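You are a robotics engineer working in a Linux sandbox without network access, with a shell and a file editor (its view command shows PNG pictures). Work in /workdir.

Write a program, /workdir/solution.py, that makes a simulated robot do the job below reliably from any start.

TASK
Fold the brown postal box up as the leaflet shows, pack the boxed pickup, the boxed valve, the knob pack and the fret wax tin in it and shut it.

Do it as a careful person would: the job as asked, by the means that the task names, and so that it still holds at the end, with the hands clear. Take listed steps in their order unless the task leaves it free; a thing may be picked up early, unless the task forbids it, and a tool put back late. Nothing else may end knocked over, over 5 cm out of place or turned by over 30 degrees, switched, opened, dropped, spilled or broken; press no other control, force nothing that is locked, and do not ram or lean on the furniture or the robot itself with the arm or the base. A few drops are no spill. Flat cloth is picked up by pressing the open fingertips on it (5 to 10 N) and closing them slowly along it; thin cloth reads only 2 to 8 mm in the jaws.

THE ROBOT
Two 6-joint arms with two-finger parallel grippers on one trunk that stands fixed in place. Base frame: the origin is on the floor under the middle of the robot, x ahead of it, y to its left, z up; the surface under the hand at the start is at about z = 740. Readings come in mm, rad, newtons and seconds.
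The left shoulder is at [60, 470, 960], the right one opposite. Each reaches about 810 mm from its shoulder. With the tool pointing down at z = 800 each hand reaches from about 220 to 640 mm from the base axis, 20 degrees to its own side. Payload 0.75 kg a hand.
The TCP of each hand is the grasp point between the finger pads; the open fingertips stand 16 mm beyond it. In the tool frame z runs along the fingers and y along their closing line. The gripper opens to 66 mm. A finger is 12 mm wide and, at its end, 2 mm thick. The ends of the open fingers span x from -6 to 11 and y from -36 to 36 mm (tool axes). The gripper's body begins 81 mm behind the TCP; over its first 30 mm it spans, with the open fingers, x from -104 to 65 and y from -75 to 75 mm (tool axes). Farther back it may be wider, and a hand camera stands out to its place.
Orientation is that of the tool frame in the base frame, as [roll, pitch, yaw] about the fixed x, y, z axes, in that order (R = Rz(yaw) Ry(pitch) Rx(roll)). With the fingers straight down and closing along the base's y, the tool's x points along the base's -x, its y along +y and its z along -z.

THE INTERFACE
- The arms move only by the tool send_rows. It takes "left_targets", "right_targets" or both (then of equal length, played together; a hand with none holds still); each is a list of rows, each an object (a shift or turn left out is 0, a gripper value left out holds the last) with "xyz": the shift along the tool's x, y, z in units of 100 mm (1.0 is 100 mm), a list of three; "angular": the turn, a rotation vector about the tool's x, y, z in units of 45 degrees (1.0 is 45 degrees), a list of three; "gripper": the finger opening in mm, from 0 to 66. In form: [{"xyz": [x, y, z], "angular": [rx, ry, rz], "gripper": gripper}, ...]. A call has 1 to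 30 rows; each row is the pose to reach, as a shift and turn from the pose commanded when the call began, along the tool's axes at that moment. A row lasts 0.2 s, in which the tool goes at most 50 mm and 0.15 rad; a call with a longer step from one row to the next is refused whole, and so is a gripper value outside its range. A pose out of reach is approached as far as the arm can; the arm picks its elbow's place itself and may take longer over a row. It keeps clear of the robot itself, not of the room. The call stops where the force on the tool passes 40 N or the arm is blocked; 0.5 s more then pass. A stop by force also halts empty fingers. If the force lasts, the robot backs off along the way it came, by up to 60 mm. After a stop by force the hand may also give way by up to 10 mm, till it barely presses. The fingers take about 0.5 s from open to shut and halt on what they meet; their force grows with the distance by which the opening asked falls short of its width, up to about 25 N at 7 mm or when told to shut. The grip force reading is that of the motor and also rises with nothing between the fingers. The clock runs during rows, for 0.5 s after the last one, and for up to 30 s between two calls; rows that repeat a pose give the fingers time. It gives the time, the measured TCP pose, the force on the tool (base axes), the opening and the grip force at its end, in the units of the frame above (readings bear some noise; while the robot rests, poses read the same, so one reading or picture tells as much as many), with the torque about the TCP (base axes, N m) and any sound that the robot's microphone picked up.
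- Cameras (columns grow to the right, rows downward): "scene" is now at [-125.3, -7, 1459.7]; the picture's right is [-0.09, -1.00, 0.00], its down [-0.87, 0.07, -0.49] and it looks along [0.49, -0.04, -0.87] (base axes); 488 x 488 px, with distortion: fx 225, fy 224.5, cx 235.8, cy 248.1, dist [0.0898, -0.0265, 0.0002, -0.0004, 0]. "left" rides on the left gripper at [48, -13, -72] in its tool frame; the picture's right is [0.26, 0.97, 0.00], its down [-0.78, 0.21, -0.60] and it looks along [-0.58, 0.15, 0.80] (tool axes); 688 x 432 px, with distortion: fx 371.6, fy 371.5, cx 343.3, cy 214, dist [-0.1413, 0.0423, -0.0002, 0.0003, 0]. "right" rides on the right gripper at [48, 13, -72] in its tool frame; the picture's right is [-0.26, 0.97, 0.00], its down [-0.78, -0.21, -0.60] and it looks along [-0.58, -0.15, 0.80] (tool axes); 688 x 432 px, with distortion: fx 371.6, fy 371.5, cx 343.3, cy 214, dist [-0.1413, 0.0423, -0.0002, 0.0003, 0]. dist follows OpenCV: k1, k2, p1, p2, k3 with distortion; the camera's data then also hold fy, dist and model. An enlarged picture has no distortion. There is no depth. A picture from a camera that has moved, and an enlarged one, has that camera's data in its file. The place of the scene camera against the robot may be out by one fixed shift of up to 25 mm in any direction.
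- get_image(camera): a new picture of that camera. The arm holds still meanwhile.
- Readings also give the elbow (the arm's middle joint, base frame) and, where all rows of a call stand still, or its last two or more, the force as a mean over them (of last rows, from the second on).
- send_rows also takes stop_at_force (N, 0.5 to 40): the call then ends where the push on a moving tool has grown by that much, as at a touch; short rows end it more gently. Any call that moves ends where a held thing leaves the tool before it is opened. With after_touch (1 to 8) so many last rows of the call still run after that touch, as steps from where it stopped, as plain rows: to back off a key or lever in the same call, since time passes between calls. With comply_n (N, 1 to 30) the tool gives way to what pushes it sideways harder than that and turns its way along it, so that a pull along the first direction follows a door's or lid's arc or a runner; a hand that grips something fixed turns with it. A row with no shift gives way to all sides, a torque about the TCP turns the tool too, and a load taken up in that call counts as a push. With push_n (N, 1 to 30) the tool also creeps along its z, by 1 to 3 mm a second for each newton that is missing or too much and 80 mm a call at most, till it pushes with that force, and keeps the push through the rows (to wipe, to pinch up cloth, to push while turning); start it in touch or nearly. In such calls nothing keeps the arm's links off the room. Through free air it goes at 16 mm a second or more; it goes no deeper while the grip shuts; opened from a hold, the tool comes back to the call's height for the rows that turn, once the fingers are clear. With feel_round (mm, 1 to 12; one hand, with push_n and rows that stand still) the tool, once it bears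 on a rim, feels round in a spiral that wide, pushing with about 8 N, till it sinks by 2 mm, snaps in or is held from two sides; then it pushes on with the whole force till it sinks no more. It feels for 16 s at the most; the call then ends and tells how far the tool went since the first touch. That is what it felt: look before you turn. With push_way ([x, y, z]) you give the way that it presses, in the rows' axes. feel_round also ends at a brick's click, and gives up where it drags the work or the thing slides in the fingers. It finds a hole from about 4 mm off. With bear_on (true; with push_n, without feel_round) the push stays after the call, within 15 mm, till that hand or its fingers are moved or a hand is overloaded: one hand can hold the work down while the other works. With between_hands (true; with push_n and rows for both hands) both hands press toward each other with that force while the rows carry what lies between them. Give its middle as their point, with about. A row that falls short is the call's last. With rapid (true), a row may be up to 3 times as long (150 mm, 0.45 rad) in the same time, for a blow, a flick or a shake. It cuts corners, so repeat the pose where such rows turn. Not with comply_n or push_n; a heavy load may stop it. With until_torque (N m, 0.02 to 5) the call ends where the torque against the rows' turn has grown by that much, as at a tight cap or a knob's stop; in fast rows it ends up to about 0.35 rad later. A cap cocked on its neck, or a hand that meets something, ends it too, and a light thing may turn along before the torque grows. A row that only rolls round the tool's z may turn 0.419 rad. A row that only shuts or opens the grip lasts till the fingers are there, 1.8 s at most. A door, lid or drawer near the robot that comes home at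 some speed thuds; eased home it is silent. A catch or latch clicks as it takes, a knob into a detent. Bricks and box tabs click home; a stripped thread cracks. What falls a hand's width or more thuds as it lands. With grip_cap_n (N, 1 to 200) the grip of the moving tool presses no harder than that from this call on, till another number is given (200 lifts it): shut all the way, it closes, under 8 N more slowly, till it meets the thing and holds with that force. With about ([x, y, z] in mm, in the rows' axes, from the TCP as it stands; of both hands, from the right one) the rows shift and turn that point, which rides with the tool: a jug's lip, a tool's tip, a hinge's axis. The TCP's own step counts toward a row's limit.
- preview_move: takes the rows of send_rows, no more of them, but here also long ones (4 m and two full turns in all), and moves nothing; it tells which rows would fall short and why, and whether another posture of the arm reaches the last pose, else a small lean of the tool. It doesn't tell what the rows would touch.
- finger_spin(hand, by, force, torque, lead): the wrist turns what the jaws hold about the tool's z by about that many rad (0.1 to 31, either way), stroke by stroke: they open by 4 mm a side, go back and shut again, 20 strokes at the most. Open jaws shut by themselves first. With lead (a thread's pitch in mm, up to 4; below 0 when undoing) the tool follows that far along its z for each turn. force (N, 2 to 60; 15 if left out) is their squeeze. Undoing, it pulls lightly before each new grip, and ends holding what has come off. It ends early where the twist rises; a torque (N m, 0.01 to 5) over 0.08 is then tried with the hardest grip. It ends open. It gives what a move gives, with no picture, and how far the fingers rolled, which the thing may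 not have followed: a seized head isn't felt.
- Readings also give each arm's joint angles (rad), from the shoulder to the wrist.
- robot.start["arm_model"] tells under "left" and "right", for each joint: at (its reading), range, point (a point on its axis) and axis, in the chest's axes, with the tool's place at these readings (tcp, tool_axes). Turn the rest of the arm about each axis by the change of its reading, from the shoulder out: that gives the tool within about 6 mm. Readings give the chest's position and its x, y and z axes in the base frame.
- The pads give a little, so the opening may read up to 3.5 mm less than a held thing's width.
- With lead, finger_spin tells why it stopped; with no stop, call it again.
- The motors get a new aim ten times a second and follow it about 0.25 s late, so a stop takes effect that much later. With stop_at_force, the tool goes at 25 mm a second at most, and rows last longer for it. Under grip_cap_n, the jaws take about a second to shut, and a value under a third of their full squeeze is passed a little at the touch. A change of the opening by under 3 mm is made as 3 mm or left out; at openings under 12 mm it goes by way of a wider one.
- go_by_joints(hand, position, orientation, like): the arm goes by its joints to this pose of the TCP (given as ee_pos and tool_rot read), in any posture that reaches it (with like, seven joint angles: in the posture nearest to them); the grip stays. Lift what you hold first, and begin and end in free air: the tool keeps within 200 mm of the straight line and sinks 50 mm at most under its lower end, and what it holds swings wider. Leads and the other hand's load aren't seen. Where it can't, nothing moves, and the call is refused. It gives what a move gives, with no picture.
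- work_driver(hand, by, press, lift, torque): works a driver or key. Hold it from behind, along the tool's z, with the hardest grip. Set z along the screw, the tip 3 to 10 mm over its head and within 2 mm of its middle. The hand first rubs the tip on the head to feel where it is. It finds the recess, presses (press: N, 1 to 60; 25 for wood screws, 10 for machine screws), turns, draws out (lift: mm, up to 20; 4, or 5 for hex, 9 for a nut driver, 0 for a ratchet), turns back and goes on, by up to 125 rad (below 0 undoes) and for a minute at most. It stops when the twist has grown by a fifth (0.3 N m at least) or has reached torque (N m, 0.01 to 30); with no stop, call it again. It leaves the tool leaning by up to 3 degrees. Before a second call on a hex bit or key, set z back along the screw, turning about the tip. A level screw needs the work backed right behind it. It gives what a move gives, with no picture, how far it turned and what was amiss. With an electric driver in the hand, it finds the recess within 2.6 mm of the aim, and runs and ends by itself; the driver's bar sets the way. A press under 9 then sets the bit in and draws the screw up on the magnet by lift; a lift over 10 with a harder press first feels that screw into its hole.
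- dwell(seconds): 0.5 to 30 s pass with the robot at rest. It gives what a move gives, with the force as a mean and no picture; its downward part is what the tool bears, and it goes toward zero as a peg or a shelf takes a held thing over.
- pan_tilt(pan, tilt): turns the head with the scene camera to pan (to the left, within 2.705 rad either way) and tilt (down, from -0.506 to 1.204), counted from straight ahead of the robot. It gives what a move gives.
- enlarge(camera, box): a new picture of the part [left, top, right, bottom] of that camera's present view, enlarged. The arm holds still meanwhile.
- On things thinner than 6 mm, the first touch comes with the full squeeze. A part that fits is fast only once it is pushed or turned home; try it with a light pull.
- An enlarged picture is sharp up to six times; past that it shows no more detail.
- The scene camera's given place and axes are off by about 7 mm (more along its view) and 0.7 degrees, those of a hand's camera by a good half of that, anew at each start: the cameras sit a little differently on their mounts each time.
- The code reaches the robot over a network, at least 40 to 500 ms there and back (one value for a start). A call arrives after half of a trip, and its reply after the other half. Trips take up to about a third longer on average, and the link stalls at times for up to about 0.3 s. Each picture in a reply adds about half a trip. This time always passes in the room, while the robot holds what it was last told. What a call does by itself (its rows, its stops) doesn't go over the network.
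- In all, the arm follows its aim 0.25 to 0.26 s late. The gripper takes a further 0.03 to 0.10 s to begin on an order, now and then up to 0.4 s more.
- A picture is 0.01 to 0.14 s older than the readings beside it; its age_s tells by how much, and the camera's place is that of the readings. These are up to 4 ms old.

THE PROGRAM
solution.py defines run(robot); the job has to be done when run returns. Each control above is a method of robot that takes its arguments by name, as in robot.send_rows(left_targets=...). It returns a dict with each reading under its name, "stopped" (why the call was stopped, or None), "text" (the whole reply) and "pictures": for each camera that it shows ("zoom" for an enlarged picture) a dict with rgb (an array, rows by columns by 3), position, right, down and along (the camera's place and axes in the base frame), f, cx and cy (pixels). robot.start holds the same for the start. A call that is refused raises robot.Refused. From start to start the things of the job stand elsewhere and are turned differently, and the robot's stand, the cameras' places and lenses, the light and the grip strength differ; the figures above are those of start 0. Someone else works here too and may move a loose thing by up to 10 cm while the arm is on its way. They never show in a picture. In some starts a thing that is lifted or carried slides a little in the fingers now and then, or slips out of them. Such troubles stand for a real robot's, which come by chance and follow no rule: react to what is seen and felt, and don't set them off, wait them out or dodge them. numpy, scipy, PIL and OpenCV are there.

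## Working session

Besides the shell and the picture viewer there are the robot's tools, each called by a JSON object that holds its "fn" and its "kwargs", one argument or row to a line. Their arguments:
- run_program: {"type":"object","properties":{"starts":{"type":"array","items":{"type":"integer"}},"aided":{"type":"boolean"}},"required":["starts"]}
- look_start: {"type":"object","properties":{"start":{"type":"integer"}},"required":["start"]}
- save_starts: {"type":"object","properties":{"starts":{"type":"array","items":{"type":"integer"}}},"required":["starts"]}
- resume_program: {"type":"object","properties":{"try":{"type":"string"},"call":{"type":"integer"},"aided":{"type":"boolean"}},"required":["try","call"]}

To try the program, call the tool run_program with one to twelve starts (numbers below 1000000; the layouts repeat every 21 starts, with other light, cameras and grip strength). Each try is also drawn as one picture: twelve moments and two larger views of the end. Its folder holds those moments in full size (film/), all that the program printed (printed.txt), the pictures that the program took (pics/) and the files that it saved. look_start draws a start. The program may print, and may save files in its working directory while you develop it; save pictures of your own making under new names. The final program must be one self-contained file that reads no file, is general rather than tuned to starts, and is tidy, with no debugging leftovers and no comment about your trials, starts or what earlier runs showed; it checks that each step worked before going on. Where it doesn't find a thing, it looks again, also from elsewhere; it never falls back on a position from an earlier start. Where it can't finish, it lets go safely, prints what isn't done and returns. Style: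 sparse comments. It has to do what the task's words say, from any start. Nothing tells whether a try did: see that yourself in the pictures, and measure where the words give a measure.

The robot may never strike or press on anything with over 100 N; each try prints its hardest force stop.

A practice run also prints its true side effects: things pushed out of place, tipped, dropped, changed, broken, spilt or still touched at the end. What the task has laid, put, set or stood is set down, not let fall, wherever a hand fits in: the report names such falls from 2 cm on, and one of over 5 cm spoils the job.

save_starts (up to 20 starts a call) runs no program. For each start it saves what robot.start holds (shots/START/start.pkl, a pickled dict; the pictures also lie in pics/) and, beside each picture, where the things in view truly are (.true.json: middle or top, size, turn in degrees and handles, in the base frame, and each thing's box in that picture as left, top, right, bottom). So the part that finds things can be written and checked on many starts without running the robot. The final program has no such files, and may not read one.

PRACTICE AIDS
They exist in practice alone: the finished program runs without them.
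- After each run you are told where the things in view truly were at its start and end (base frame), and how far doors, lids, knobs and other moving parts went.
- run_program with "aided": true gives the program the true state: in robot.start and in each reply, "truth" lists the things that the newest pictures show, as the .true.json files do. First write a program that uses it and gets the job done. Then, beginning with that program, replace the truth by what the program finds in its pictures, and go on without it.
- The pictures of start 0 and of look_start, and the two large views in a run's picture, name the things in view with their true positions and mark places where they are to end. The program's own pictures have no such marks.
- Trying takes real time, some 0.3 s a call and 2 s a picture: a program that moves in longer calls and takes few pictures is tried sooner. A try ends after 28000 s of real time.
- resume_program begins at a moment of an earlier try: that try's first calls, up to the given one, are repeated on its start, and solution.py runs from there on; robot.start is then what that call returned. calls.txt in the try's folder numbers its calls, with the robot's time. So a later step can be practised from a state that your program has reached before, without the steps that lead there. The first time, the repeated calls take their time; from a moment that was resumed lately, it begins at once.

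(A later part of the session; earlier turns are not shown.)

{"fn": "run_program", "kwargs": {
  "starts": [127,128,129,130,131,132,133,134,135,136]
}}

```text
start 127: the program ran to its end; ended at 1140 s after 508 calls; force stops 0; side effects: none; picture: runs/075_start127/film.png
truly, at the start (base frame, mm): brown postal box middle [459.0, -112.0, 741.0], turned 1.0 degrees; boxed pickup middle [280.0, -342.0, 752.0], turned 104.0 degrees; brown postal box inside top [459.0, -110.0, 743.0], turned 1.0 degrees; boxed valve middle [332.0, -440.0, 753.0], turned 163.0 degrees; knob pack middle [362.0, 341.0, 751.0], turned -65.0 degrees; fret wax tin middle [546.0, 321.0, 750.0], turned -108.0 degrees; brown postal box left front ear middle [339.0, -222.0, 741.0], turned to -0.0 degrees (shut 90.0, open 0.0); brown postal box front wall middle [462.0, -220.0, 741.0], turned to -0.0 degrees (shut 90.0, open 0.0); brown postal box wall top middle [462.0, -250.0, 741.0], turned to -0.0 degrees (shut 90.0, open 0.0); brown postal box left side middle [336.0, -114.0, 741.0], turned to 0.0 degrees (shut 90.0, open 0.0); brown postal box inner wall middle [463.0, -279.0, 741.0], turned to -0.0 degrees (shut 90.0, open 0.0); brown postal box left lid wing middle [342.0, 100.0, 741.0], turned to 0.0 degrees (shut 90.0, open 0.0); brown postal box left back ear middle [334.0, -7.0, 741.0], turned to 0.0 degrees (shut 90.0, open 0.0); brown postal box right front ear middle [585.0, -217.0, 741.0], turned to -0.0 degrees (shut 90.0, open 0.0); brown postal box lid middle [455.0, 100.0, 741.0], turned to 0.0 degrees (shut 90.0, open 0.0); brown postal box back wall middle [457.0, -3.0, 741.0], turned to -0.0 degrees (shut 90.0, open 0.0)
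truly, at the end (base frame, mm): brown postal box middle [409.0, -24.0, 741.0], turned 1.0 degrees; fret wax tin middle [364.0, -54.0, 753.0], turned -167.0 degrees; brown postal box wall top middle [409.0, -103.0, 795.0], turned to 84.2 degrees (shut 90.0, open 0.0); brown postal box front wall middle [410.0, -106.0, 768.0], turned to 89.5 degrees (shut 90.0, open 0.0); brown postal box inner wall middle [409.0, -99.0, 769.0], turned to 95.0 degrees (shut 90.0, open 0.0); brown postal box lid flap middle [409.0, -95.0, 766.0], turned to 85.1 degrees (shut 90.0, open 0.0); brown postal box back wall middle [408.0, 58.0, 768.0], turned to 87.8 degrees (shut 90.0, open 0.0)
truly, parts that move: brown postal box left front ear turns from 90 (shut) to 0 (open) degrees: -0 at the start, -37 to 157.7 on the way, 89.6 at the end; brown postal box front wall turns from 90 (shut) to 0 (open) degrees: -0 at the start, -0.1 to 90.5 on the way, 89.5 at the end; brown postal box wall top turns from 90 (shut) to 0 (open) degrees: -0 at the start, -0.1 to 86.6 on the way, 84.2 at the end; brown postal box left side turns from 90 (shut) to 0 (open) degrees: 0 at the start, 0 to 148.9 on the way, 89.7 at the end; brown postal box inner wall turns from 90 (shut) to 0 (open) degrees: -0 at the start, -0 to 127.9 on the way, 95 at the end; brown postal box left lid wing turns from 90 (shut) to 0 (open) degrees: 0 at the start, 0 to 143 on the way, 88.1 at the end; brown postal box left back ear turns from 90 (shut) to 0 (open) degrees: 0 at the start, -36.9 to 154.8 on the way, 89.6 at the end; brown postal box right front ear turns from 90 (shut) to 0 (open) degrees: -0 at the start, -26.7 to 156.4 on the way, 89.6 at the end
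The box is folded, packed and shut.

start 128: the program ran to its end; ended at 1186 s after 526 calls; force stops 0; side effects: none; picture: runs/075_start128/film.png
truly, at the start (base frame, mm): brown postal box middle [418.0, -69.0, 741.0], turned 20.0 degrees; boxed pickup middle [309.0, -349.0, 752.0], turned -135.0 degrees; brown postal box inside top [417.0, -67.0, 743.0], turned 20.0 degrees; boxed valve middle [529.0, -338.0, 753.0], turned 143.0 degrees; knob pack middle [399.0, 326.0, 751.0], turned -20.0 degrees; fret wax tin middle [600.0, 150.0, 750.0], turned 102.0 degrees; brown postal box inner wall middle [475.0, -226.0, 741.0], turned to -0.0 degrees (shut 90.0, open 0.0); brown postal box wall top middle [465.0, -199.0, 741.0], turned to -0.0 degrees (shut 90.0, open 0.0); brown postal box left front ear middle [339.0, -212.0, 741.0], turned to -0.0 degrees (shut 90.0, open 0.0); brown postal box front wall middle [455.0, -170.0, 741.0], turned to -0.0 degrees (shut 90.0, open 0.0); brown postal box left side middle [302.0, -111.0, 741.0], turned to 0.0 degrees (shut 90.0, open 0.0); brown postal box right front ear middle [570.0, -128.0, 741.0], turned to -0.0 degrees (shut 90.0, open 0.0); brown postal box left lid wing middle [239.0, 95.0, 741.0], turned to 0.0 degrees (shut 90.0, open 0.0); brown postal box left back ear middle [265.0, -10.0, 741.0], turned to 0.0 degrees (shut 90.0, open 0.0); brown postal box lid middle [345.0, 130.0, 741.0], turned to -0.0 degrees (shut 90.0, open 0.0); brown postal box back wall middle [381.0, 33.0, 741.0], turned to -0.0 degrees (shut 90.0, open 0.0)
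truly, at the end (base frame, mm): brown postal box middle [400.0, -29.0, 741.0], turned 0.0 degrees; fret wax tin middle [356.0, -55.0, 753.0], turned 43.0 degrees; brown postal box wall top middle [399.0, -108.0, 795.0], turned to 83.5 degrees (shut 90.0, open 0.0); brown postal box front wall middle [399.0, -111.0, 768.0], turned to 89.5 degrees (shut 90.0, open 0.0); brown postal box inner wall middle [399.0, -104.0, 769.0], turned to 95.7 degrees (shut 90.0, open 0.0); brown postal box lid flap middle [399.0, -100.0, 766.0], turned to 85.7 degrees (shut 90.0, open 0.0); brown postal box back wall middle [400.0, 53.0, 768.0], turned to 88.3 degrees (shut 90.0, open 0.0)
truly, parts that move: brown postal box inner wall turns from 90 (shut) to 0 (open) degrees: -0 at the start, -0 to 129 on the way, 95.7 at the end; brown postal box wall top turns from 90 (shut) to 0 (open) degrees: -0 at the start, -0.1 to 85.7 on the way, 83.5 at the end; brown postal box left front ear turns from 90 (shut) to 0 (open) degrees: -0 at the start, -46.8 to 156.8 on the way, 89.6 at the end; brown postal box front wall turns from 90 (shut) to 0 (open) degrees: -0 at the start, -0.1 to 90.5 on the way, 89.5 at the end; brown postal box left side turns from 90 (shut) to 0 (open) degrees: 0 at the start, 0 to 151.4 on the way, 89.6 at the end; brown postal box right front ear turns from 90 (shut) to 0 (open) degrees: -0 at the start, -24.6 to 155.1 on the way, 89.6 at the end; brown postal box left lid wing turns from 90 (shut) to 0 (open) degrees: 0 at the start, 0 to 143.9 on the way, 88.1 at the end; brown postal box left back ear turns from 90 (shut) to 0 (open) degrees: 0 at the start, -46.8 to 153.1 on the way, 89.5 at the end
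The box is folded, packed and shut.

start 129: the program ran to its end; ended at 1263 s after 551 calls; force stops 0; side effects: none; picture: runs/075_start129/film.png
truly, at the start (base frame, mm): brown postal box middle [465.0, -158.0, 741.0], turned 27.0 degrees; boxed pickup middle [532.0, -537.0, 752.0], turned -63.0 degrees; brown postal box inside top [464.0, -156.0, 743.0], turned 27.0 degrees; boxed valve middle [690.0, -369.0, 753.0], turned -19.0 degrees; knob pack middle [398.0, 325.0, 751.0], turned 23.0 degrees; fret wax tin middle [513.0, 256.0, 750.0], turned 178.0 degrees; brown postal box lid flap middle [325.0, 118.0, 741.0], turned to 0.0 degrees (shut 90.0, open 0.0); brown postal box lid middle [369.0, 31.0, 741.0], turned to 0.0 degrees (shut 90.0, open 0.0); brown postal box left side middle [355.0, -214.0, 741.0], turned to 0.0 degrees (shut 90.0, open 0.0); brown postal box right lid wing middle [468.0, 85.0, 741.0], turned to 0.0 degrees (shut 90.0, open 0.0); brown postal box left lid wing middle [268.0, -17.0, 741.0], turned to 0.0 degrees (shut 90.0, open 0.0); brown postal box left front ear middle [404.0, -309.0, 741.0], turned to -0.0 degrees (shut 90.0, open 0.0); brown postal box left back ear middle [307.0, -118.0, 741.0], turned to 0.0 degrees (shut 90.0, open 0.0); brown postal box back wall middle [416.0, -61.0, 741.0], turned to -0.0 degrees (shut 90.0, open 0.0); brown postal box front wall middle [514.0, -254.0, 741.0], turned to -0.0 degrees (shut 90.0, open 0.0); brown postal box right back ear middle [526.0, -6.0, 741.0], turned to 0.0 degrees (shut 90.0, open 0.0)
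truly, at the end (base frame, mm): brown postal box middle [400.0, -29.0, 741.0], turned 0.0 degrees; fret wax tin middle [355.0, -58.0, 753.0], turned 117.0 degrees; brown postal box wall top middle [399.0, -107.0, 795.0], turned to 88.1 degrees (shut 90.0, open 0.0); brown postal box front wall middle [399.0, -111.0, 768.0], turned to 89.5 degrees (shut 90.0, open 0.0); brown postal box inner wall middle [399.0, -104.0, 769.0], turned to 91.1 degrees (shut 90.0, open 0.0); brown postal box lid flap middle [399.0, -99.0, 766.0], turned to 85.1 degrees (shut 90.0, open 0.0); brown postal box back wall middle [400.0, 54.0, 768.0], turned to 87.8 degrees (shut 90.0, open 0.0)
truly, parts that move: brown postal box lid flap turns from 90 (shut) to 0 (open) degrees: 0 at the start, -23.5 to 130.6 on the way, 85.1 at the end; brown postal box lid turns from 90 (shut) to 0 (open) degrees: 0 at the start, -0.2 to 94.6 on the way, 94.6 at the end; brown postal box left side turns from 90 (shut) to 0 (open) degrees: 0 at the start, 0 to 150.3 on the way, 89.7 at the end; brown postal box right lid wing turns from 90 (shut) to 0 (open) degrees: 0 at the start, 0 to 145.2 on the way, 88.1 at the end; brown postal box left lid wing turns from 90 (shut) to 0 (open) degrees: 0 at the start, 0 to 143.2 on the way, 88.1 at the end; brown postal box left front ear turns from 90 (shut) to 0 (open) degrees: -0 at the start, -42.8 to 156.9 on the way, 89.6 at the end; brown postal box left back ear turns from 90 (shut) to 0 (open) degrees: 0 at the start, -42.7 to 153.6 on the way, 89.5 at the end; brown postal box back wall turns from 90 (shut) to 0 (open) degrees: -0 at the start, -1.6 to 90.5 on the way, 87.8 at the end
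The box is folded, packed and shut.

start 130: the program ran to its end; ended at 1240 s after 506 calls; force stops 0; side effects: none; picture: runs/075_start130/film.png
truly, at the start (base frame, mm): brown postal box middle [432.0, -72.0, 741.0], turned -7.0 degrees; boxed pickup middle [406.0, -391.0, 752.0], turned 162.0 degrees; brown postal box inside top [432.0, -71.0, 743.0], turned -7.0 degrees; boxed valve middle [554.0, -317.0, 753.0], turned 7.0 degrees; knob pack middle [558.0, 336.0, 751.0], turned 116.0 degrees; fret wax tin middle [275.0, 217.0, 750.0], turned -134.0 degrees; brown postal box left lid wing middle [347.0, 155.0, 741.0], turned to 0.0 degrees (shut 90.0, open 0.0); brown postal box left back ear middle [323.0, 50.0, 741.0], turned to 0.0 degrees (shut 90.0, open 0.0); brown postal box lid middle [458.0, 137.0, 741.0], turned to 0.0 degrees (shut 90.0, open 0.0); brown postal box back wall middle [445.0, 35.0, 741.0], turned to -0.0 degrees (shut 90.0, open 0.0); brown postal box left side middle [310.0, -57.0, 741.0], turned to 0.0 degrees (shut 90.0, open 0.0); brown postal box lid flap middle [470.0, 235.0, 741.0], turned to 0.0 degrees (shut 90.0, open 0.0); brown postal box inner wall middle [411.0, -239.0, 741.0], turned to -0.0 degrees (shut 90.0, open 0.0); brown postal box wall top middle [415.0, -209.0, 741.0], turned to -0.0 degrees (shut 90.0, open 0.0); brown postal box left front ear middle [297.0, -164.0, 741.0], turned to -0.0 degrees (shut 90.0, open 0.0); brown postal box front wall middle [419.0, -180.0, 741.0], turned to -0.0 degrees (shut 90.0, open 0.0)
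truly, at the end (base frame, mm): brown postal box middle [401.0, -26.0, 741.0], turned -1.0 degrees; fret wax tin middle [357.0, -55.0, 753.0], turned 16.0 degrees; brown postal box wall top middle [400.0, -105.0, 795.0], turned to 82.6 degrees (shut 90.0, open 0.0); brown postal box front wall middle [400.0, -108.0, 768.0], turned to 89.5 degrees (shut 90.0, open 0.0); brown postal box inner wall middle [400.0, -101.0, 769.0], turned to 96.5 degrees (shut 90.0, open 0.0); brown postal box lid flap middle [400.0, -97.0, 766.0], turned to 86.5 degrees (shut 90.0, open 0.0); brown postal box left back ear middle [334.0, 53.0, 768.0], turned to 89.5 degrees (shut 90.0, open 0.0); brown postal box back wall middle [402.0, 56.0, 768.0], turned to 88.9 degrees (shut 90.0, open 0.0)
truly, parts that move: brown postal box left lid wing turns from 90 (shut) to 0 (open) degrees: 0 at the start, 0 to 143 on the way, 88.1 at the end; brown postal box left back ear turns from 90 (shut) to 0 (open) degrees: 0 at the start, -45.3 to 154.2 on the way, 89.5 at the end; brown postal box lid turns from 90 (shut) to 0 (open) degrees: 0 at the start, -0.2 to 93.5 on the way, 93.5 at the end; brown postal box back wall turns from 90 (shut) to 0 (open) degrees: -0 at the start, -1.5 to 90.5 on the way, 88.9 at the end; brown postal box left side turns from 90 (shut) to 0 (open) degrees: 0 at the start, 0 to 150.9 on the way, 89.6 at the end; brown postal box lid flap turns from 90 (shut) to 0 (open) degrees: 0 at the start, -22.8 to 131.5 on the way, 86.5 at the end; brown postal box inner wall turns from 90 (shut) to 0 (open) degrees: -0 at the start, -0 to 124.9 on the way, 96.5 at the end; brown postal box wall top turns from 90 (shut) to 0 (open) degrees: -0 at the start, -0.2 to 84.5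 on the way, 82.6 at the end
The box is folded, packed and shut.

start 131: the program ran to its end; ended at 1119 s after 503 calls; force stops 0; side effects: none; picture: runs/075_start131/film.png
truly, at the start (base frame, mm): brown postal box middle [444.0, -43.0, 741.0], turned 29.0 degrees; boxed pickup middle [383.0, -380.0, 752.0], turned -9.0 degrees; brown postal box inside top [443.0, -42.0, 743.0], turned 29.0 degrees; boxed valve middle [557.0, -446.0, 753.0], turned -97.0 degrees; knob pack middle [526.0, 279.0, 751.0], turned -14.0 degrees; fret wax tin middle [525.0, 382.0, 750.0], turned 53.0 degrees; brown postal box lid middle [340.0, 141.0, 741.0], turned to -0.0 degrees (shut 90.0, open 0.0); brown postal box back wall middle [391.0, 51.0, 741.0], turned to -0.0 degrees (shut 90.0, open 0.0); brown postal box left lid wing middle [241.0, 88.0, 741.0], turned to 0.0 degrees (shut 90.0, open 0.0); brown postal box left back ear middle [284.0, -10.0, 741.0], turned to 0.0 degrees (shut 90.0, open 0.0); brown postal box lid flap middle [292.0, 226.0, 741.0], turned to 0.0 degrees (shut 90.0, open 0.0); brown postal box right lid wing middle [437.0, 199.0, 741.0], turned to 0.0 degrees (shut 90.0, open 0.0); brown postal box right back ear middle [499.0, 111.0, 741.0], turned to 0.0 degrees (shut 90.0, open 0.0); brown postal box left side middle [337.0, -104.0, 741.0], turned to 0.0 degrees (shut 90.0, open 0.0); brown postal box left front ear middle [390.0, -197.0, 741.0], turned to -0.0 degrees (shut 90.0, open 0.0); brown postal box right side middle [552.0, 17.0, 741.0], turned to 0.0 degrees (shut 90.0, open 0.0)
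truly, at the end (base frame, mm): brown postal box middle [402.0, -24.0, 741.0], turned 2.0 degrees; fret wax tin middle [359.0, -52.0, 753.0], turned -38.0 degrees; brown postal box wall top middle [405.0, -102.0, 795.0], turned to 89.1 degrees (shut 90.0, open 0.0); brown postal box front wall middle [405.0, -105.0, 768.0], turned to 89.5 degrees (shut 90.0, open 0.0); brown postal box inner wall middle [404.0, -98.0, 769.0], turned to 90.1 degrees (shut 90.0, open 0.0); brown postal box lid flap middle [404.0, -94.0, 766.0], turned to 85.6 degrees (shut 90.0, open 0.0); brown postal box back wall middle [400.0, 59.0, 768.0], turned to 88.2 degrees (shut 90.0, open 0.0)
truly, parts that move: brown postal box lid turns from 90 (shut) to 0 (open) degrees: -0 at the start, -0.1 to 94.2 on the way, 94.2 at the end; brown postal box back wall turns from 90 (shut) to 0 (open) degrees: -0 at the start, -1.5 to 90.5 on the way, 88.2 at the end; brown postal box left lid wing turns from 90 (shut) to 0 (open) degrees: 0 at the start, 0 to 143.8 on the way, 88.1 at the end; brown postal box left back ear turns from 90 (shut) to 0 (open) degrees: 0 at the start, -41.2 to 153.8 on the way, 89.5 at the end; brown postal box lid flap turns from 90 (shut) to 0 (open) degrees: 0 at the start, -23.9 to 131.2 on the way, 85.6 at the end; brown postal box right lid wing turns from 90 (shut) to 0 (open) degrees: 0 at the start, 0 to 145.3 on the way, 88.1 at the end; brown postal box right back ear turns from 90 (shut) to 0 (open) degrees: 0 at the start, -27.3 to 152 on the way, 86.2 at the end; brown postal box left side turns from 90 (shut) to 0 (open) degrees: 0 at the start, 0 to 149.9 on the way, 89.7 at the end
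The box is folded, packed and shut.

start 132: the program ran to its end; ended at 1129 s after 508 calls; force stops 0; side effects: none; picture: runs/075_start132/film.png
truly, at the start (base frame, mm): brown postal box middle [435.0, 65.0, 741.0], turned 156.0 degrees; boxed pickup middle [389.0, -360.0, 752.0], turned -29.0 degrees; brown postal box inside top [434.0, 64.0, 743.0], turned 156.0 degrees; boxed valve middle [619.0, -367.0, 753.0], turned -23.0 degrees; knob pack middle [534.0, 439.0, 751.0], turned -97.0 degrees; fret wax tin middle [316.0, 314.0, 750.0], turned 108.0 degrees; brown postal box lid middle [350.0, -129.0, 741.0], turned to 0.0 degrees (shut 90.0, open 0.0); brown postal box back wall middle [391.0, -34.0, 741.0], turned to -0.0 degrees (shut 90.0, open 0.0); brown postal box right lid wing middle [246.0, -87.0, 741.0], turned to 0.0 degrees (shut 90.0, open 0.0); brown postal box right back ear middle [279.0, 16.0, 741.0], turned to 0.0 degrees (shut 90.0, open 0.0); brown postal box lid flap middle [311.0, -219.0, 741.0], turned to 0.0 degrees (shut 90.0, open 0.0); brown postal box left lid wing middle [452.0, -177.0, 741.0], turned to 0.0 degrees (shut 90.0, open 0.0); brown postal box left back ear middle [504.0, -83.0, 741.0], turned to 0.0 degrees (shut 90.0, open 0.0); brown postal box right front ear middle [365.0, 213.0, 741.0], turned to -0.0 degrees (shut 90.0, open 0.0); brown postal box right side middle [322.0, 114.0, 741.0], turned to 0.0 degrees (shut 90.0, open 0.0); brown postal box front wall middle [478.0, 164.0, 741.0], turned to -0.0 degrees (shut 90.0, open 0.0)
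truly, at the end (base frame, mm): brown postal box middle [406.0, 32.0, 741.0], turned 180.0 degrees; fret wax tin middle [450.0, -12.0, 753.0], turned -133.0 degrees; brown postal box wall top middle [406.0, 111.0, 795.0], turned to 87.4 degrees (shut 90.0, open 0.0); brown postal box front wall middle [406.0, 114.0, 768.0], turned to 89.5 degrees (shut 90.0, open 0.0); brown postal box inner wall middle [406.0, 107.0, 769.0], turned to 91.8 degrees (shut 90.0, open 0.0); brown postal box lid flap middle [406.0, 102.0, 766.0], turned to 85.1 degrees (shut 90.0, open 0.0); brown postal box back wall middle [406.0, -51.0, 768.0], turned to 87.8 degrees (shut 90.0, open 0.0)
truly, parts that move: brown postal box lid turns from 90 (shut) to 0 (open) degrees: 0 at the start, -1.2 to 94.7 on the way, 94.7 at the end; brown postal box back wall turns from 90 (shut) to 0 (open) degrees: -0 at the start, -1.6 to 90.5 on the way, 87.8 at the end; brown postal box right lid wing turns from 90 (shut) to 0 (open) degrees: 0 at the start, -0.3 to 143.9 on the way, 88.1 at the end; brown postal box right back ear turns from 90 (shut) to 0 (open) degrees: 0 at the start, -38.4 to 153.6 on the way, 89.5 at the end; brown postal box lid flap turns from 90 (shut) to 0 (open) degrees: 0 at the start, -23.3 to 131.3 on the way, 85.1 at the end; brown postal box left lid wing turns from 90 (shut) to 0 (open) degrees: 0 at the start, 0 to 145.2 on the way, 88.1 at the end; brown postal box left back ear turns from 90 (shut) to 0 (open) degrees: 0 at the start, -24.2 to 153.2 on the way, 87.8 at the end; brown postal box right front ear turns from 90 (shut) to 0 (open) degrees: -0 at the start, -38.5 to 156.5 on the way, 89.6 at the end
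The box is folded, packed and shut.

start 133: the program ran to its end; ended at 1022 s after 423 calls; force stops 0; side effects: none; picture: runs/075_start133/film.png
truly, at the start (base frame, mm): brown postal box middle [336.0, -79.0, 741.0], turned -27.0 degrees; boxed pickup middle [390.0, -394.0, 752.0], turned -38.0 degrees; brown postal box inside top [336.0, -78.0, 743.0], turned -27.0 degrees; boxed valve middle [508.0, -338.0, 753.0], turned 124.0 degrees; knob pack middle [354.0, 298.0, 751.0], turned -29.0 degrees; fret wax tin middle [540.0, 321.0, 750.0], turned 53.0 degrees; brown postal box left back ear middle [276.0, 73.0, 741.0], turned to 0.0 degrees (shut 90.0, open 0.0); brown postal box right front ear middle [395.0, -231.0, 741.0], turned to -0.0 degrees (shut 90.0, open 0.0); brown postal box left lid wing middle [334.0, 163.0, 741.0], turned to 0.0 degrees (shut 90.0, open 0.0); brown postal box back wall middle [385.0, 17.0, 741.0], turned to -0.0 degrees (shut 90.0, open 0.0); brown postal box lid middle [433.0, 108.0, 741.0], turned to 0.0 degrees (shut 90.0, open 0.0); brown postal box front wall middle [286.0, -176.0, 741.0], turned to -0.0 degrees (shut 90.0, open 0.0); brown postal box right side middle [445.0, -136.0, 741.0], turned to 0.0 degrees (shut 90.0, open 0.0); brown postal box wall top middle [272.0, -202.0, 741.0], turned to -0.0 degrees (shut 90.0, open 0.0); brown postal box inner wall middle [259.0, -228.0, 741.0], turned to -0.0 degrees (shut 90.0, open 0.0); brown postal box left side middle [226.0, -23.0, 741.0], turned to 0.0 degrees (shut 90.0, open 0.0)
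truly, at the end (base frame, mm): brown postal box middle [407.0, -29.0, 741.0], turned 0.0 degrees; boxed pickup middle [390.0, -394.0, 752.0], turned -38.0 degrees; brown postal box inside top [407.0, -27.0, 743.0], turned 0.0 degrees; boxed valve middle [508.0, -338.0, 753.0], turned 123.0 degrees; knob pack middle [363.0, 442.0, 751.0], turned 0.0 degrees; fret wax tin middle [540.0, 321.0, 750.0], turned 53.0 degrees; brown postal box right lid wing middle [499.0, 141.0, 843.0], turned to 86.7 degrees (shut 90.0, open 0.0); brown postal box lid flap middle [405.0, 226.0, 889.0], turned to -3.3 degrees (shut 90.0, open 0.0); brown postal box wall top middle [407.0, -108.0, 795.0], turned to 85.2 degrees (shut 90.0, open 0.0); brown postal box inner wall middle [407.0, -104.0, 769.0], turned to 94.0 degrees (shut 90.0, open 0.0); brown postal box front wall middle [407.0, -111.0, 768.0], turned to 89.5 degrees (shut 90.0, open 0.0); brown postal box lid middle [406.0, 151.0, 825.0], turned to 2.9 degrees (shut 90.0, open 0.0); brown postal box right side middle [504.0, -28.0, 768.0], turned to 89.0 degrees (shut 90.0, open 0.0); brown postal box left side middle [310.0, -30.0, 768.0], turned to 90.0 degrees (shut 90.0, open 0.0); brown postal box right back ear middle [474.0, 51.0, 769.0], turned to 87.1 degrees (shut 90.0, open 0.0); brown postal box left back ear middle [339.0, 50.0, 768.0], turned to 87.0 degrees (shut 90.0, open 0.0)
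truly, parts that move: brown postal box left back ear turns from 90 (shut) to 0 (open) degrees: 0 at the start, -45.9 to 152.1 on the way, 87 at the end; brown postal box right front ear turns from 90 (shut) to 0 (open) degrees: -0 at the start, -27.2 to 155.7 on the way, 89.6 at the end; brown postal box left lid wing turns from 90 (shut) to 0 (open) degrees: 0 at the start, 0 to 0.1 on the way, 0 at the end; brown postal box back wall turns from 90 (shut) to 0 (open) degrees: -0 at the start, -1.6 to 90.5 on the way, 38.8 at the end; brown postal box lid turns from 90 (shut) to 0 (open) degrees: 0 at the start, -0.1 to 16.7 on the way, 2.9 at the end; brown postal box front wall turns from 90 (shut) to 0 (open) degrees: -0 at the start, -0.1 to 90.5 on the way, 89.5 at the end; brown postal box right side turns from 90 (shut) to 0 (open) degrees: 0 at the start, 0 to 146.1 on the way, 89 at the end; brown postal box wall top turns from 90 (shut) to 0 (open) degrees: -0 at the start, -0.1 to 87.2 on the way, 85.2 at the end
fold a wing in: a wing has sprung back
fold a wing in: the card is not between the fingers
fold a wing in: the card is not between the fingers
fold a wing in: the card is not between the fingers
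Not done: fold a wing in, fold a wing in, fold the flap in, pack the boxed pickup, pack the boxed valve, pack the knob pack, pack the fret wax tin, shut the lid

start 134: the program ran to its end; ended at 1370 s after 532 calls; force stops 0; side effects: none; picture: runs/075_start134/film.png
truly, at the start (base frame, mm): brown postal box middle [381.0, -117.0, 741.0], turned 23.0 degrees; boxed pickup middle [345.0, -386.0, 752.0], turned -25.0 degrees; brown postal box inside top [381.0, -116.0, 743.0], turned 23.0 degrees; boxed valve middle [643.0, -365.0, 753.0], turned 38.0 degrees; knob pack middle [697.0, 225.0, 751.0], turned 97.0 degrees; fret wax tin middle [391.0, 326.0, 750.0], turned -159.0 degrees; brown postal box lid middle [297.0, 77.0, 741.0], turned to -0.0 degrees (shut 90.0, open 0.0); brown postal box right lid wing middle [399.0, 124.0, 741.0], turned to 0.0 degrees (shut 90.0, open 0.0); brown postal box back wall middle [338.0, -18.0, 741.0], turned to -0.0 degrees (shut 90.0, open 0.0); brown postal box lid flap middle [258.0, 167.0, 741.0], turned to 0.0 degrees (shut 90.0, open 0.0); brown postal box right back ear middle [451.0, 30.0, 741.0], turned to 0.0 degrees (shut 90.0, open 0.0); brown postal box left lid wing middle [193.0, 35.0, 741.0], turned to 0.0 degrees (shut 90.0, open 0.0); brown postal box left front ear middle [311.0, -265.0, 741.0], turned to -0.0 degrees (shut 90.0, open 0.0); brown postal box front wall middle [424.0, -216.0, 741.0], turned to -0.0 degrees (shut 90.0, open 0.0); brown postal box wall top middle [436.0, -244.0, 741.0], turned to -0.0 degrees (shut 90.0, open 0.0); brown postal box left side middle [268.0, -166.0, 741.0], turned to 0.0 degrees (shut 90.0, open 0.0)
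truly, at the end (base frame, mm): brown postal box middle [407.0, -30.0, 741.0], turned -1.0 degrees; fret wax tin middle [361.0, -59.0, 753.0], turned -41.0 degrees; brown postal box wall top middle [405.0, -109.0, 795.0], turned to 87.9 degrees (shut 90.0, open 0.0); brown postal box front wall middle [405.0, -112.0, 768.0], turned to 89.5 degrees (shut 90.0, open 0.0); brown postal box inner wall middle [405.0, -105.0, 769.0], turned to 91.4 degrees (shut 90.0, open 0.0); brown postal box lid flap middle [406.0, -101.0, 766.0], turned to 85.5 degrees (shut 90.0, open 0.0); brown postal box back wall middle [408.0, 52.0, 768.0], turned to 88.1 degrees (shut 90.0, open 0.0)
truly, parts that move: brown postal box lid turns from 90 (shut) to 0 (open) degrees: -0 at the start, -0.1 to 94.4 on the way, 94.4 at the end; brown postal box right lid wing turns from 90 (shut) to 0 (open) degrees: 0 at the start, 0 to 145.9 on the way, 88.1 at the end; brown postal box back wall turns from 90 (shut) to 0 (open) degrees: -0 at the start, -1.5 to 90.5 on the way, 88.1 at the end; brown postal box lid flap turns from 90 (shut) to 0 (open) degrees: 0 at the start, -23.2 to 131.5 on the way, 85.5 at the end; brown postal box right back ear turns from 90 (shut) to 0 (open) degrees: 0 at the start, -27.4 to 151.7 on the way, 86.1 at the end; brown postal box left lid wing turns from 90 (shut) to 0 (open) degrees: 0 at the start, -0.5 to 143.1 on the way, 88.1 at the end; brown postal box left front ear turns from 90 (shut) to 0 (open) degrees: -0 at the start, -45.1 to 156.4 on the way, 89.6 at the end; brown postal box front wall turns from 90 (shut) to 0 (open) degrees: -0 at the start, -0.1 to 90.5 on the way, 89.5 at the end
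The box is folded, packed and shut.

start 135: the program ran to its end; ended at 1123 s after 507 calls; force stops 0; side effects: none; picture: runs/075_start135/film.png
truly, at the start (base frame, mm): brown postal box middle [444.0, -95.0, 741.0], turned 8.0 degrees; boxed pickup middle [516.0, -432.0, 752.0], turned 54.0 degrees; brown postal box inside top [444.0, -93.0, 743.0], turned 8.0 degrees; boxed valve middle [452.0, -350.0, 753.0], turned -175.0 degrees; knob pack middle [547.0, 350.0, 751.0], turned -88.0 degrees; fret wax tin middle [415.0, 296.0, 750.0], turned -13.0 degrees; brown postal box left front ear middle [337.0, -219.0, 741.0], turned to -0.0 degrees (shut 90.0, open 0.0); brown postal box left lid wing middle [302.0, 102.0, 741.0], turned to 0.0 degrees (shut 90.0, open 0.0); brown postal box front wall middle [459.0, -202.0, 741.0], turned to -0.0 degrees (shut 90.0, open 0.0); brown postal box wall top middle [464.0, -231.0, 741.0], turned to -0.0 degrees (shut 90.0, open 0.0); brown postal box left side middle [322.0, -112.0, 741.0], turned to 0.0 degrees (shut 90.0, open 0.0); brown postal box inner wall middle [468.0, -261.0, 741.0], turned to -0.0 degrees (shut 90.0, open 0.0); brown postal box left back ear middle [307.0, -6.0, 741.0], turned to 0.0 degrees (shut 90.0, open 0.0); brown postal box lid middle [414.0, 114.0, 741.0], turned to 0.0 degrees (shut 90.0, open 0.0); brown postal box lid flap middle [400.0, 212.0, 741.0], turned to 0.0 degrees (shut 90.0, open 0.0); brown postal box back wall middle [428.0, 12.0, 741.0], turned to -0.0 degrees (shut 90.0, open 0.0)
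truly, at the end (base frame, mm): brown postal box middle [416.0, -28.0, 741.0], turned 0.0 degrees; fret wax tin middle [371.0, -58.0, 753.0], turned 107.0 degrees; brown postal box wall top middle [417.0, -106.0, 795.0], turned to 84.8 degrees (shut 90.0, open 0.0); brown postal box front wall middle [417.0, -110.0, 768.0], turned to 89.5 degrees (shut 90.0, open 0.0); brown postal box inner wall middle [417.0, -103.0, 769.0], turned to 94.3 degrees (shut 90.0, open 0.0); brown postal box lid flap middle [416.0, -99.0, 766.0], turned to 86.2 degrees (shut 90.0, open 0.0); brown postal box back wall middle [415.0, 54.0, 768.0], turned to 88.7 degrees (shut 90.0, open 0.0)
truly, parts that move: brown postal box left front ear turns from 90 (shut) to 0 (open) degrees: -0 at the start, -40.2 to 156 on the way, 89.6 at the end; brown postal box left lid wing turns from 90 (shut) to 0 (open) degrees: 0 at the start, -0.2 to 143 on the way, 88.1 at the end; brown postal box front wall turns from 90 (shut) to 0 (open) degrees: -0 at the start, -0.1 to 90.5 on the way, 89.5 at the end; brown postal box wall top turns from 90 (shut) to 0 (open) degrees: -0 at the start, -0.1 to 86.9 on the way, 84.8 at the end; brown postal box left side turns from 90 (shut) to 0 (open) degrees: 0 at the start, 0 to 149.6 on the way, 89.6 at the end; brown postal box inner wall turns from 90 (shut) to 0 (open) degrees: -0 at the start, -0 to 124.9 on the way, 94.3 at the end; brown postal box left back ear turns from 90 (shut) to 0 (open) degrees: 0 at the start, -40.2 to 153.6 on the way, 89.5 at the end; brown postal box lid turns from 90 (shut) to 0 (open) degrees: 0 at the start, -0.1 to 93.8 on the way, 93.8 at the end
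The box is folded, packed and shut.

start 136: the program ran to its end; ended at 1481 s after 668 calls; force stops 0; side effects: none; picture: runs/075_start136/film.png
truly, at the start (base frame, mm): brown postal box middle [499.0, -30.0, 741.0], turned 5.0 degrees; boxed pickup middle [411.0, -354.0, 752.0], turned -58.0 degrees; brown postal box inside top [499.0, -28.0, 743.0], turned 5.0 degrees; boxed valve middle [561.0, -351.0, 753.0], turned -93.0 degrees; knob pack middle [276.0, 232.0, 751.0], turned 84.0 degrees; fret wax tin middle [329.0, 379.0, 750.0], turned 80.0 degrees; brown postal box left front ear middle [386.0, -147.0, 741.0], turned to -0.0 degrees (shut 90.0, open 0.0); brown postal box left back ear middle [367.0, 67.0, 741.0], turned to 0.0 degrees (shut 90.0, open 0.0); brown postal box left lid wing middle [368.0, 174.0, 741.0], turned to 0.0 degrees (shut 90.0, open 0.0); brown postal box left side middle [377.0, -40.0, 741.0], turned to 0.0 degrees (shut 90.0, open 0.0); brown postal box front wall middle [509.0, -137.0, 741.0], turned to -0.0 degrees (shut 90.0, open 0.0); brown postal box back wall middle [490.0, 78.0, 741.0], turned to -0.0 degrees (shut 90.0, open 0.0); brown postal box lid middle [481.0, 181.0, 741.0], turned to 0.0 degrees (shut 90.0, open 0.0); brown postal box wall top middle [511.0, -167.0, 741.0], turned to -0.0 degrees (shut 90.0, open 0.0); brown postal box inner wall middle [514.0, -196.0, 741.0], turned to -0.0 degrees (shut 90.0, open 0.0); brown postal box lid flap middle [472.0, 279.0, 741.0], turned to 0.0 degrees (shut 90.0, open 0.0)
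truly, at the end (base frame, mm): brown postal box middle [411.0, -26.0, 741.0], turned 0.0 degrees; fret wax tin middle [366.0, -54.0, 753.0], turned 169.0 degrees; brown postal box wall top middle [410.0, -104.0, 795.0], turned to 85.7 degrees (shut 90.0, open 0.0); brown postal box front wall middle [410.0, -108.0, 768.0], turned to 89.5 degrees (shut 90.0, open 0.0); brown postal box inner wall middle [410.0, -101.0, 769.0], turned to 93.5 degrees (shut 90.0, open 0.0); brown postal box lid flap middle [410.0, -96.0, 766.0], turned to 85.3 degrees (shut 90.0, open 0.0); brown postal box back wall middle [411.0, 57.0, 768.0], turned to 88.0 degrees (shut 90.0, open 0.0)
truly, parts that move: brown postal box left front ear turns from 90 (shut) to 0 (open) degrees: -0 at the start, -45.5 to 156.5 on the way, 89.6 at the end; brown postal box left back ear turns from 90 (shut) to 0 (open) degrees: 0 at the start, -45.5 to 153.3 on the way, 89.5 at the end; brown postal box left lid wing turns from 90 (shut) to 0 (open) degrees: 0 at the start, -0.1 to 142.9 on the way, 88.1 at the end; brown postal box left side turns from 90 (shut) to 0 (open) degrees: 0 at the start, 0 to 151.3 on the way, 89.7 at the end; brown postal box front wall turns from 90 (shut) to 0 (open) degrees: -0 at the start, -0.1 to 90.5 on the way, 89.5 at the end; brown postal box back wall turns from 90 (shut) to 0 (open) degrees: -0 at the start, -1.9 to 90.5 on the way, 88 at the end; brown postal box lid turns from 90 (shut) to 0 (open) degrees: 0 at the start, -2.5 to 94.5 on the way, 94.5 at the end; brown postal box wall top turns from 90 (shut) to 0 (open) degrees: -0 at the start, -0.1 to 87.9 on the way, 85.7 at the end
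The box is folded, packed and shut.
```

```bash
cd /workdir; cmp solution.py keep/final_075.py && echo same; for s in 127 128 129 130 131 132 133 134 135 136; do echo == $s; cat runs/075_start$s/printed.txt | head -8; done; ls runs/075_start133 runs/075_start133/film; ls runs/075_start133/pics | tail -40; cat dev/mont.py
```

```text
same
== 127
The box is folded, packed and shut.
== 128
The box is folded, packed and shut.
== 129
The box is folded, packed and shut.
== 130
The box is folded, packed and shut.
== 131
The box is folded, packed and shut.
== 132
The box is folded, packed and shut.
== 133
fold a wing in: a wing has sprung back
fold a wing in: the card is not between the fingers
fold a wing in: the card is not between the fingers
fold a wing in: the card is not between the fingers
Not done: fold a wing in, fold a wing in, fold the flap in, pack the boxed pickup, pack the boxed valve, pack the knob pack, pack the fret wax tin, shut the lid
== 134
The box is folded, packed and shut.
== 135
The box is folded, packed and shut.
== 136
The box is folded, packed and shut.
runs/075_start133:
calls.txt
film
film.png
pics
printed.txt
solution.py

runs/075_start133/film:
00_0s.png
01_45s.png
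02_74s.png
03_121s.png
04_174s.png
05_244s.png
06_307s.png
07_430s.png
08_612s.png
09_800s.png
10_900s.png
11_1022s.png
374_zoom.json
374_zoom.png
378_zoom.json
378_zoom.png
381_zoom.json
381_zoom.png
384_zoom.json
384_zoom.png
390_zoom.json
390_zoom.png
402_zoom.json
402_zoom.png
403_zoom.json
403_zoom.png
412_zoom.json
412_zoom.png
421_zoom.json
421_zoom.png
424_zoom.json
424_zoom.png
427_zoom.json
427_zoom.png
428_zoom.json
428_zoom.png
441_zoom.json
441_zoom.png
444_zoom.json
444_zoom.png
447_zoom.json
447_zoom.png
448_zoom.json
448_zoom.png
460_zoom.json
460_zoom.png
464_zoom.json
464_zoom.png
467_zoom.json
467_zoom.png
468_zoom.json
468_zoom.png
import sys,cv2,numpy as np
def mont(files,out,cols=3,h=600):
    a=[]
    for f in files:
        x=cv2.imread(f) if isinstance(f,str) else f
        x=cv2.resize(x,(int(x.shape[1]*h/x.shape[0]),h),interpolation=cv2.INTER_CUBIC if h>x.shape[0] else cv2.INTER_AREA)
        if isinstance(f,str): cv2.putText(x,f.split('/')[-1][:-4],(4,18),0,0.6,(0,255,255),2)
        a.append(x)
    rows=[np.hstack(a[i:i+cols]) for i in range(0,len(a),cols)]
    W=max(r.shape[1] for r in rows)
    cv2.imwrite(out,np.vstack([np.pad(r,((0,0),(0,W-r.shape[1]),(0,0))) for r in rows]))
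if __name__=='__main__':
    mont(sys.argv[3:],'/workdir/pics/m.png',int(sys.argv[1]),int(sys.argv[2]))
```

View /workdir/runs/075_start133/film.png

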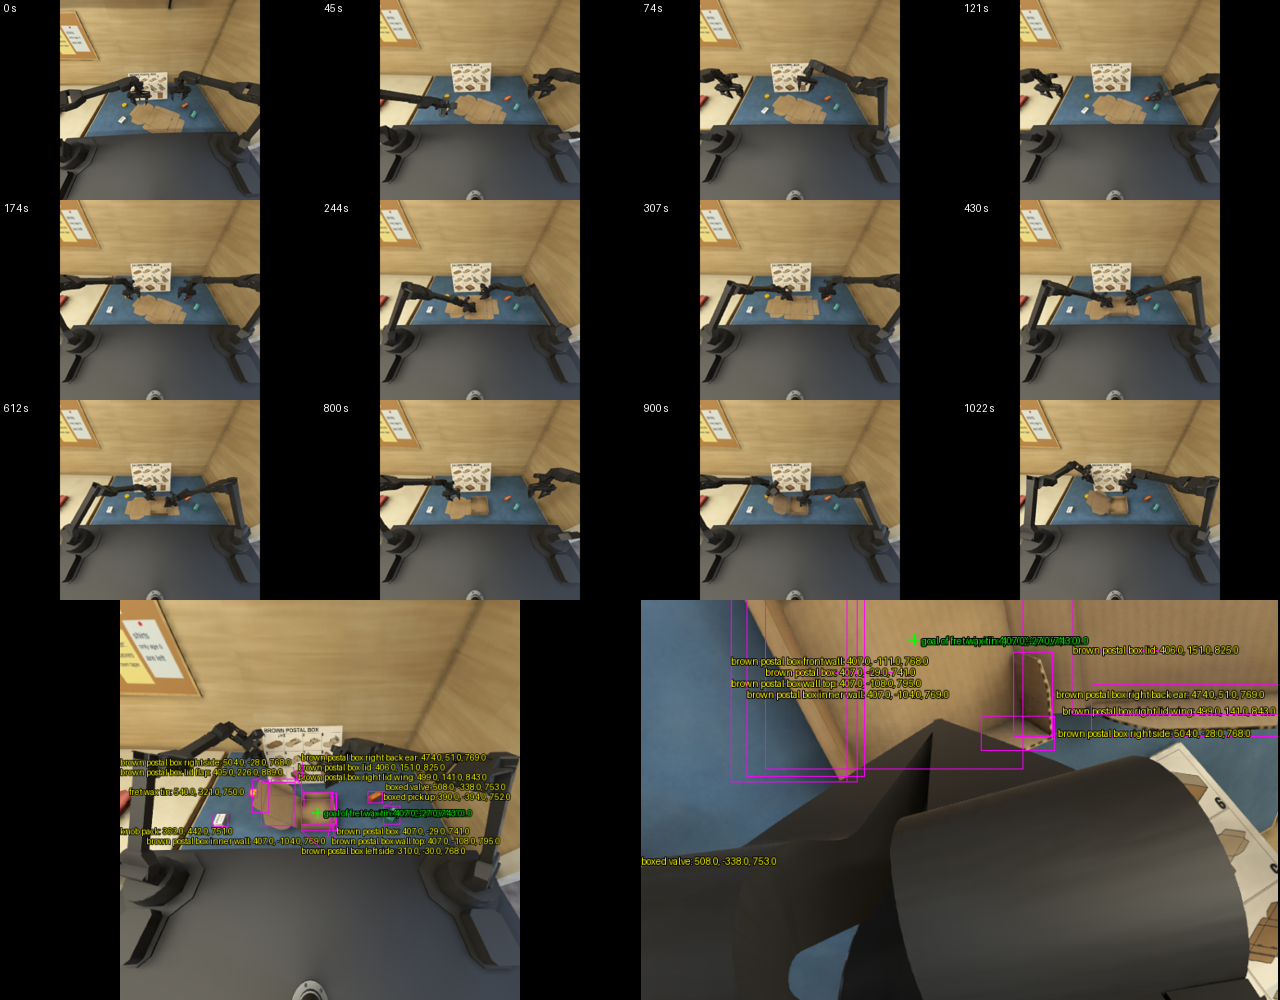

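```bash
cd /workdir; sed -n 1370,1575p solution.py
```

```text
            self.crease_inner_wall(angles)
            self.see_front()
        self.roll_front()
        self.seat_front()
        if self.see_front()[0] < 84 or 'click' not in self.heard:
            raise Failed('the tabs have not clicked home')
        self.box, self.locked = self.box.but(TRAY), tuple(TRAY)

    def see_lid(self, *wings):
        doubts = {'back': range(0, 95, 5), 'lid': range(0, 45, 5), **dict.fromkeys(('flap', *wings), range(0, 100, 10))}
        return self.see_box(doubts=doubts)

    def lift_lid(self):
        back = self.box.hands[1]
        self.scoop(back, 'flap', (0, FLAP), 44.6, lambda a: self.box.tool(-90, 5, 8 - min(a, 25)), push=7, top=52)
        box = self.box
        out = box.d(0, 1, 0)

        def lift(wall, lid, r, tilt):
            p = box.spot('flap', {'back': wall, 'lid': lid, 'flap': 15}, 0, FLAP + r, 0)
            return one_finger(p, box.tool(-90, 0, tilt), out, 60)

        blade = one_finger(box.p(0, 338, 2), box.tool(-90, 0, 42), out, 60)
        self.reach(back, blade.but(box.d(0, 4, 12)), 40)
        self.move({back: [blade, blade.but(p=box.p(0, 320, 2))]}, step=5)
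        self.box = box.but({'back': 43, 'lid': 5})
        stages = ((2, 2, 27, 42), (8, 6, 20, 42), (20, 10, 12, 42), (35, 12, 5, 40),
                  (50, 13, 0, 36), (65, 14, 0, 30), (80, 15, 0, 24), (90, 17, 0, 20))
        # Lifted slowly, the wall's crease gives way before the lid's does.
        self.move({back: [lift(*stage) for stage in stages]}, step=4)
        self.wait(8)
        self.move({back: [lift(75, 12, 0, 26), lift(55, 8, 0, 36), lift(38, 4, 10, 42)]}, step=15)
        self.move({back: self.pose(back).but(box.d(0, 55, 60))})

    def flap_hold(self, angles, gap=0, r=36):
        p = self.box.spot('flap', dict(zip(LID_CREASES, angles)), -15, FLAP + r)
        return pinch(p, self.box.tool(-90, 0, 90 - sum(angles)), gap)

    def take_flap(self, goal):
        """Pinch the raised flap and steer it till the lid's three creases have the angles `goal`."""
        back, now = self.box.hands[1], [self.box.angles[crease] for crease in LID_CREASES]
        self.move({back: self.flap_hold(now, 50, 75)})
        self.move({back: self.flap_hold(now, 50)}, step=8)
        self.move({back: self.flap_hold(now)}, hold=4)
        self.check_pinch(back)
        self.move({back: [self.flap_hold(angles) for angles in np.linspace(now, goal, 5)[1:]]}, step=10, hold=1)

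    def draw_lid_up(self):
        """Where the lid's own crease has given way, hold the lid taut, so that the wall's crease takes the bend."""
        back, low = self.box.hands[1], (36, 8, 0)
        self.take_flap((96, 0, -22))
        self.move({back: self.pose(back).but(push=3 * UP)}, hold=1)
        self.wait(10)
        self.box = self.box.but({'back': 32, 'lid': 20, 'flap': 0})
        ease = [self.flap_hold(angles) for angles in ((72, 3, -10), (54, 6, -5), low)]
        self.move({back: ease + [self.flap_hold(low, 40, r) for r in (36, 36, 110)]}, step=12)

    def back_is_up(self):
        return self.see_lid().angles['back'] > 20 and self.box.lid_rise > 36

    def raise_back(self):
        if 'flap' not in self.box.angles:
            self.clear_way()
        elif self.back_is_up():
            return
        self.pin(self.box.hands[0], 0, -10, tilt=-20)
        if self.box.lid_rise > 20:
            self.draw_lid_up()
        else:
            self.lift_lid()
        if not self.back_is_up():
            raise Failed('the back wall has not come up')

    def fold_wing(self, sx):
        """Take a wing's end between the fingers and roll it over, in the air."""
        front, back = self.box.hands
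        self.pin(front, 0, -10, tilt=-20)
        crease, slant, rise = ('wing', sx), *((17, 49) if sx > 0 else (11, 46))
        angle = self.see_lid(crease).angles[crease]
        if angle > 62:
            return
        box, rest, work = self.box, self.box.angles['back'], rise - max(4, self.box.angles['lid'])

        def held(wall, wing, gap=0, away=0, slant=slant):
            R, t = box.but({'back': wall, crease: wing}).placed()[crease]
            axes = tool_axes(R @ (-sx * sind(slant), -cosd(slant), 0), R @ (-cosd(slant), sx * sind(slant), 0))
            return pinch(R @ (sx * 128, 258 + away, CARD / 2) + t, axes, gap)

        self.move({back: [held(rest, angle, 56, 100, 0), held(rest, angle, 56, 40)]})
        self.move({back: held(rest, angle, 56)}, step=8)
        self.move({back: held(rest, angle)}, hold=4)
        self.check_pinch(back)
        self.move({back: [held(work, a) for a in np.linspace(angle, 147, 9)]}, step=8, turn=0.12, hold=1)
        self.wait(15)
        self.box = box.but({crease: 87})
        rest = min(rest, work)
        self.move({back: [held(work, a) for a in (130, 110, 92)] + [held(rest, 92)]}, step=8, turn=0.12)
        self.move({back: [held(rest, 92, 24, away) for away in (0, 0, 40, 100)]}, step=12)
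        if self.see_lid(crease).angles[crease] <= 62:
            raise Failed('a wing has sprung back')

    def fold_flap(self):
        """Take the flap between the fingers and fold it while laying the lid back, which opens the box for packing."""
        front, back = self.box.hands
        self.pin(front, 0, -10, tilt=-20)
        if self.see_lid().angles['flap'] < 40 and self.box.lid_rise < 25:
            self.raise_back()
        self.take_flap((0, 0, 131))
        self.wait(15)
        self.box = self.box.but({'back': 0, 'lid': 0, 'flap': 78})
        ease = [self.flap_hold((0, 0, a)) for a in (115, 98, 82)]
        self.move({back: ease + [self.flap_hold((0, 0, 82), 24, r) for r in (36, 36, 110)]}, step=10)
        if self.inspect(back, {'flap': range(0, 120, 10)}, y=300)['flap'] < 65:
            raise Failed('the flap has sprung back')
        self.locked += 'flap', ('wing', -1), ('wing', 1)

    def shut(self):
        front, back = self.box.hands
        if self.box.angles['back'] > 10 and self.lid_gap() < 8:
            return
        self.pin(front, -55, -77, z=56, tilt=-61, touch=flank)
        box, pin = self.box, self.pose(front)
        flap = box.angles['flap']

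        def held(wall, gap=0, r=36):
            p = box.spot('flap', {'back': wall, 'lid': 0}, 0, FLAP + r)
            return pinch(p, box.tool(-90, 0, 90 - flap - wall), gap)

        def push(wall, lid, r=138, tilt=45):
            return shut_tip(box.spot('lid', {'back': wall, 'lid': lid}, 8, LID + r, 0), box.tool(-90, 0, tilt))

        def tuck(y, z):
            return Pose(box.p(-45, y, z), box.tool(-90, 0, -56), 0, (2, 2 * np.sign(pin.R[2, 1]), 16))

        if box.angles['back'] < 10:
            self.reach(back, held(0, 40, 70))
            self.move({back: held(0, 40)}, step=8)
            self.move({back: held(0)}, hold=4)
            self.check_pinch(back)
            self.move({back: [held(wall) for wall in (12, 25, 37, 48)]}, step=12, hold=6)
            self.box = box.but({'back': 18})
            self.move({back: [held(34), held(18), held(18, 30), held(18, 30), held(18, 30, 80)]}, step=12)
        self.reach(back, push(4, 0, 195), 136)
        self.box = box.but({'back': 55, 'lid': 25})
        stages = ((5, 0), (14, 1), (25, 3), (40, 5), (55, 7), (70, 10), (82, 13), (90, 18),
                  (91, 28), (91, 38), (91, 48), (91, 56))
        self.move({back: [push(*stage) for stage in stages]}, step=10, hold=1)
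        self.move({front: [pin.slack(), pin.slack(box.d(0, -3, 6)), tuck(-105, 78)]}, step=8)
        self.pinned = None
        for lid, y, z in ((66, -92, 88), (67, -78, 86), (68, -66, 83), (73, -66, 74), (78, -68, 65)):
            self.move({front: tuck(y, z), back: push(91, lid, tilt=42)}, step=4, hold=1)
            self.check_course(9, front, back)
        self.move({front: [tuck(-85, 67), tuck(-130, 80)]}, step=8)
        self.move({back: push(91, 85, tilt=39)}, step=8, hold=1)
        self.check_course(9, back)
        self.box = box.but({'back': 89, 'lid': 92, 'flap': 88, ('wing', -1): 88, ('wing', 1): 88})
        for force in (3, 6):
            self.move({back: push(91, 90, tilt=39).but(push=-force * UP)}, step=3, hold=3)
        self.wait(15)
        self.move({back: [push(90, lid, tilt=39) for lid in (86, 78, 65)]}, step=4, hold=3)
        self.aside()
        self.wait(10)
        if self.lid_gap() > 8:
            raise Failed('the lid has come up again')

    def lid_gap(self):
        return 180 - self.see_box(doubts={'lid': range(0, 100, 5), 'back': range(0, 95, 5)}).lid_rise

    def steps(self):
        signs = (1, -1)
        return [('find the box and calibrate', self.prepare),
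                ('make room', self.clear_way),
                *[('fold a side up', partial(self.fold_side, sx)) for sx in signs],
                *[('fold an ear in', partial(self.fold_ear, -sx * sy, sy)) for sy in (-1, 1) for sx in signs],
                ('set the sides upright', self.nudge_sides),
                ('roll the front wall over', self.fold_front),
                ('raise the back wall', self.raise_back),
                *[('fold a wing in', partial(self.fold_wing, sx)) for sx in signs],
                ('fold the flap in', self.fold_flap),
                *[(f'pack the {name}', partial(self.pack, name)) for name in self.items],
                ('shut the lid', self.shut)]

    def attempt(self, name, step):
        for _ in range(TRIES):
            try:
                step()
                return True
            except Failed as trouble:
                print(f'{name}: {trouble}')
            for hand in HANDS:
                try:
                    self.withdraw(hand)
                except Failed as trouble:
                    print(f'drawing back: {trouble}')
        return False


def run(robot):
    job = Job(robot)
    steps = job.steps()
    for done, (name, step) in enumerate(steps):
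        if not job.attempt(name, step):
            print('Not done:', ', '.join(name for name, _ in steps[done:]))
            return
    print('The box is folded, packed and shut.')
```

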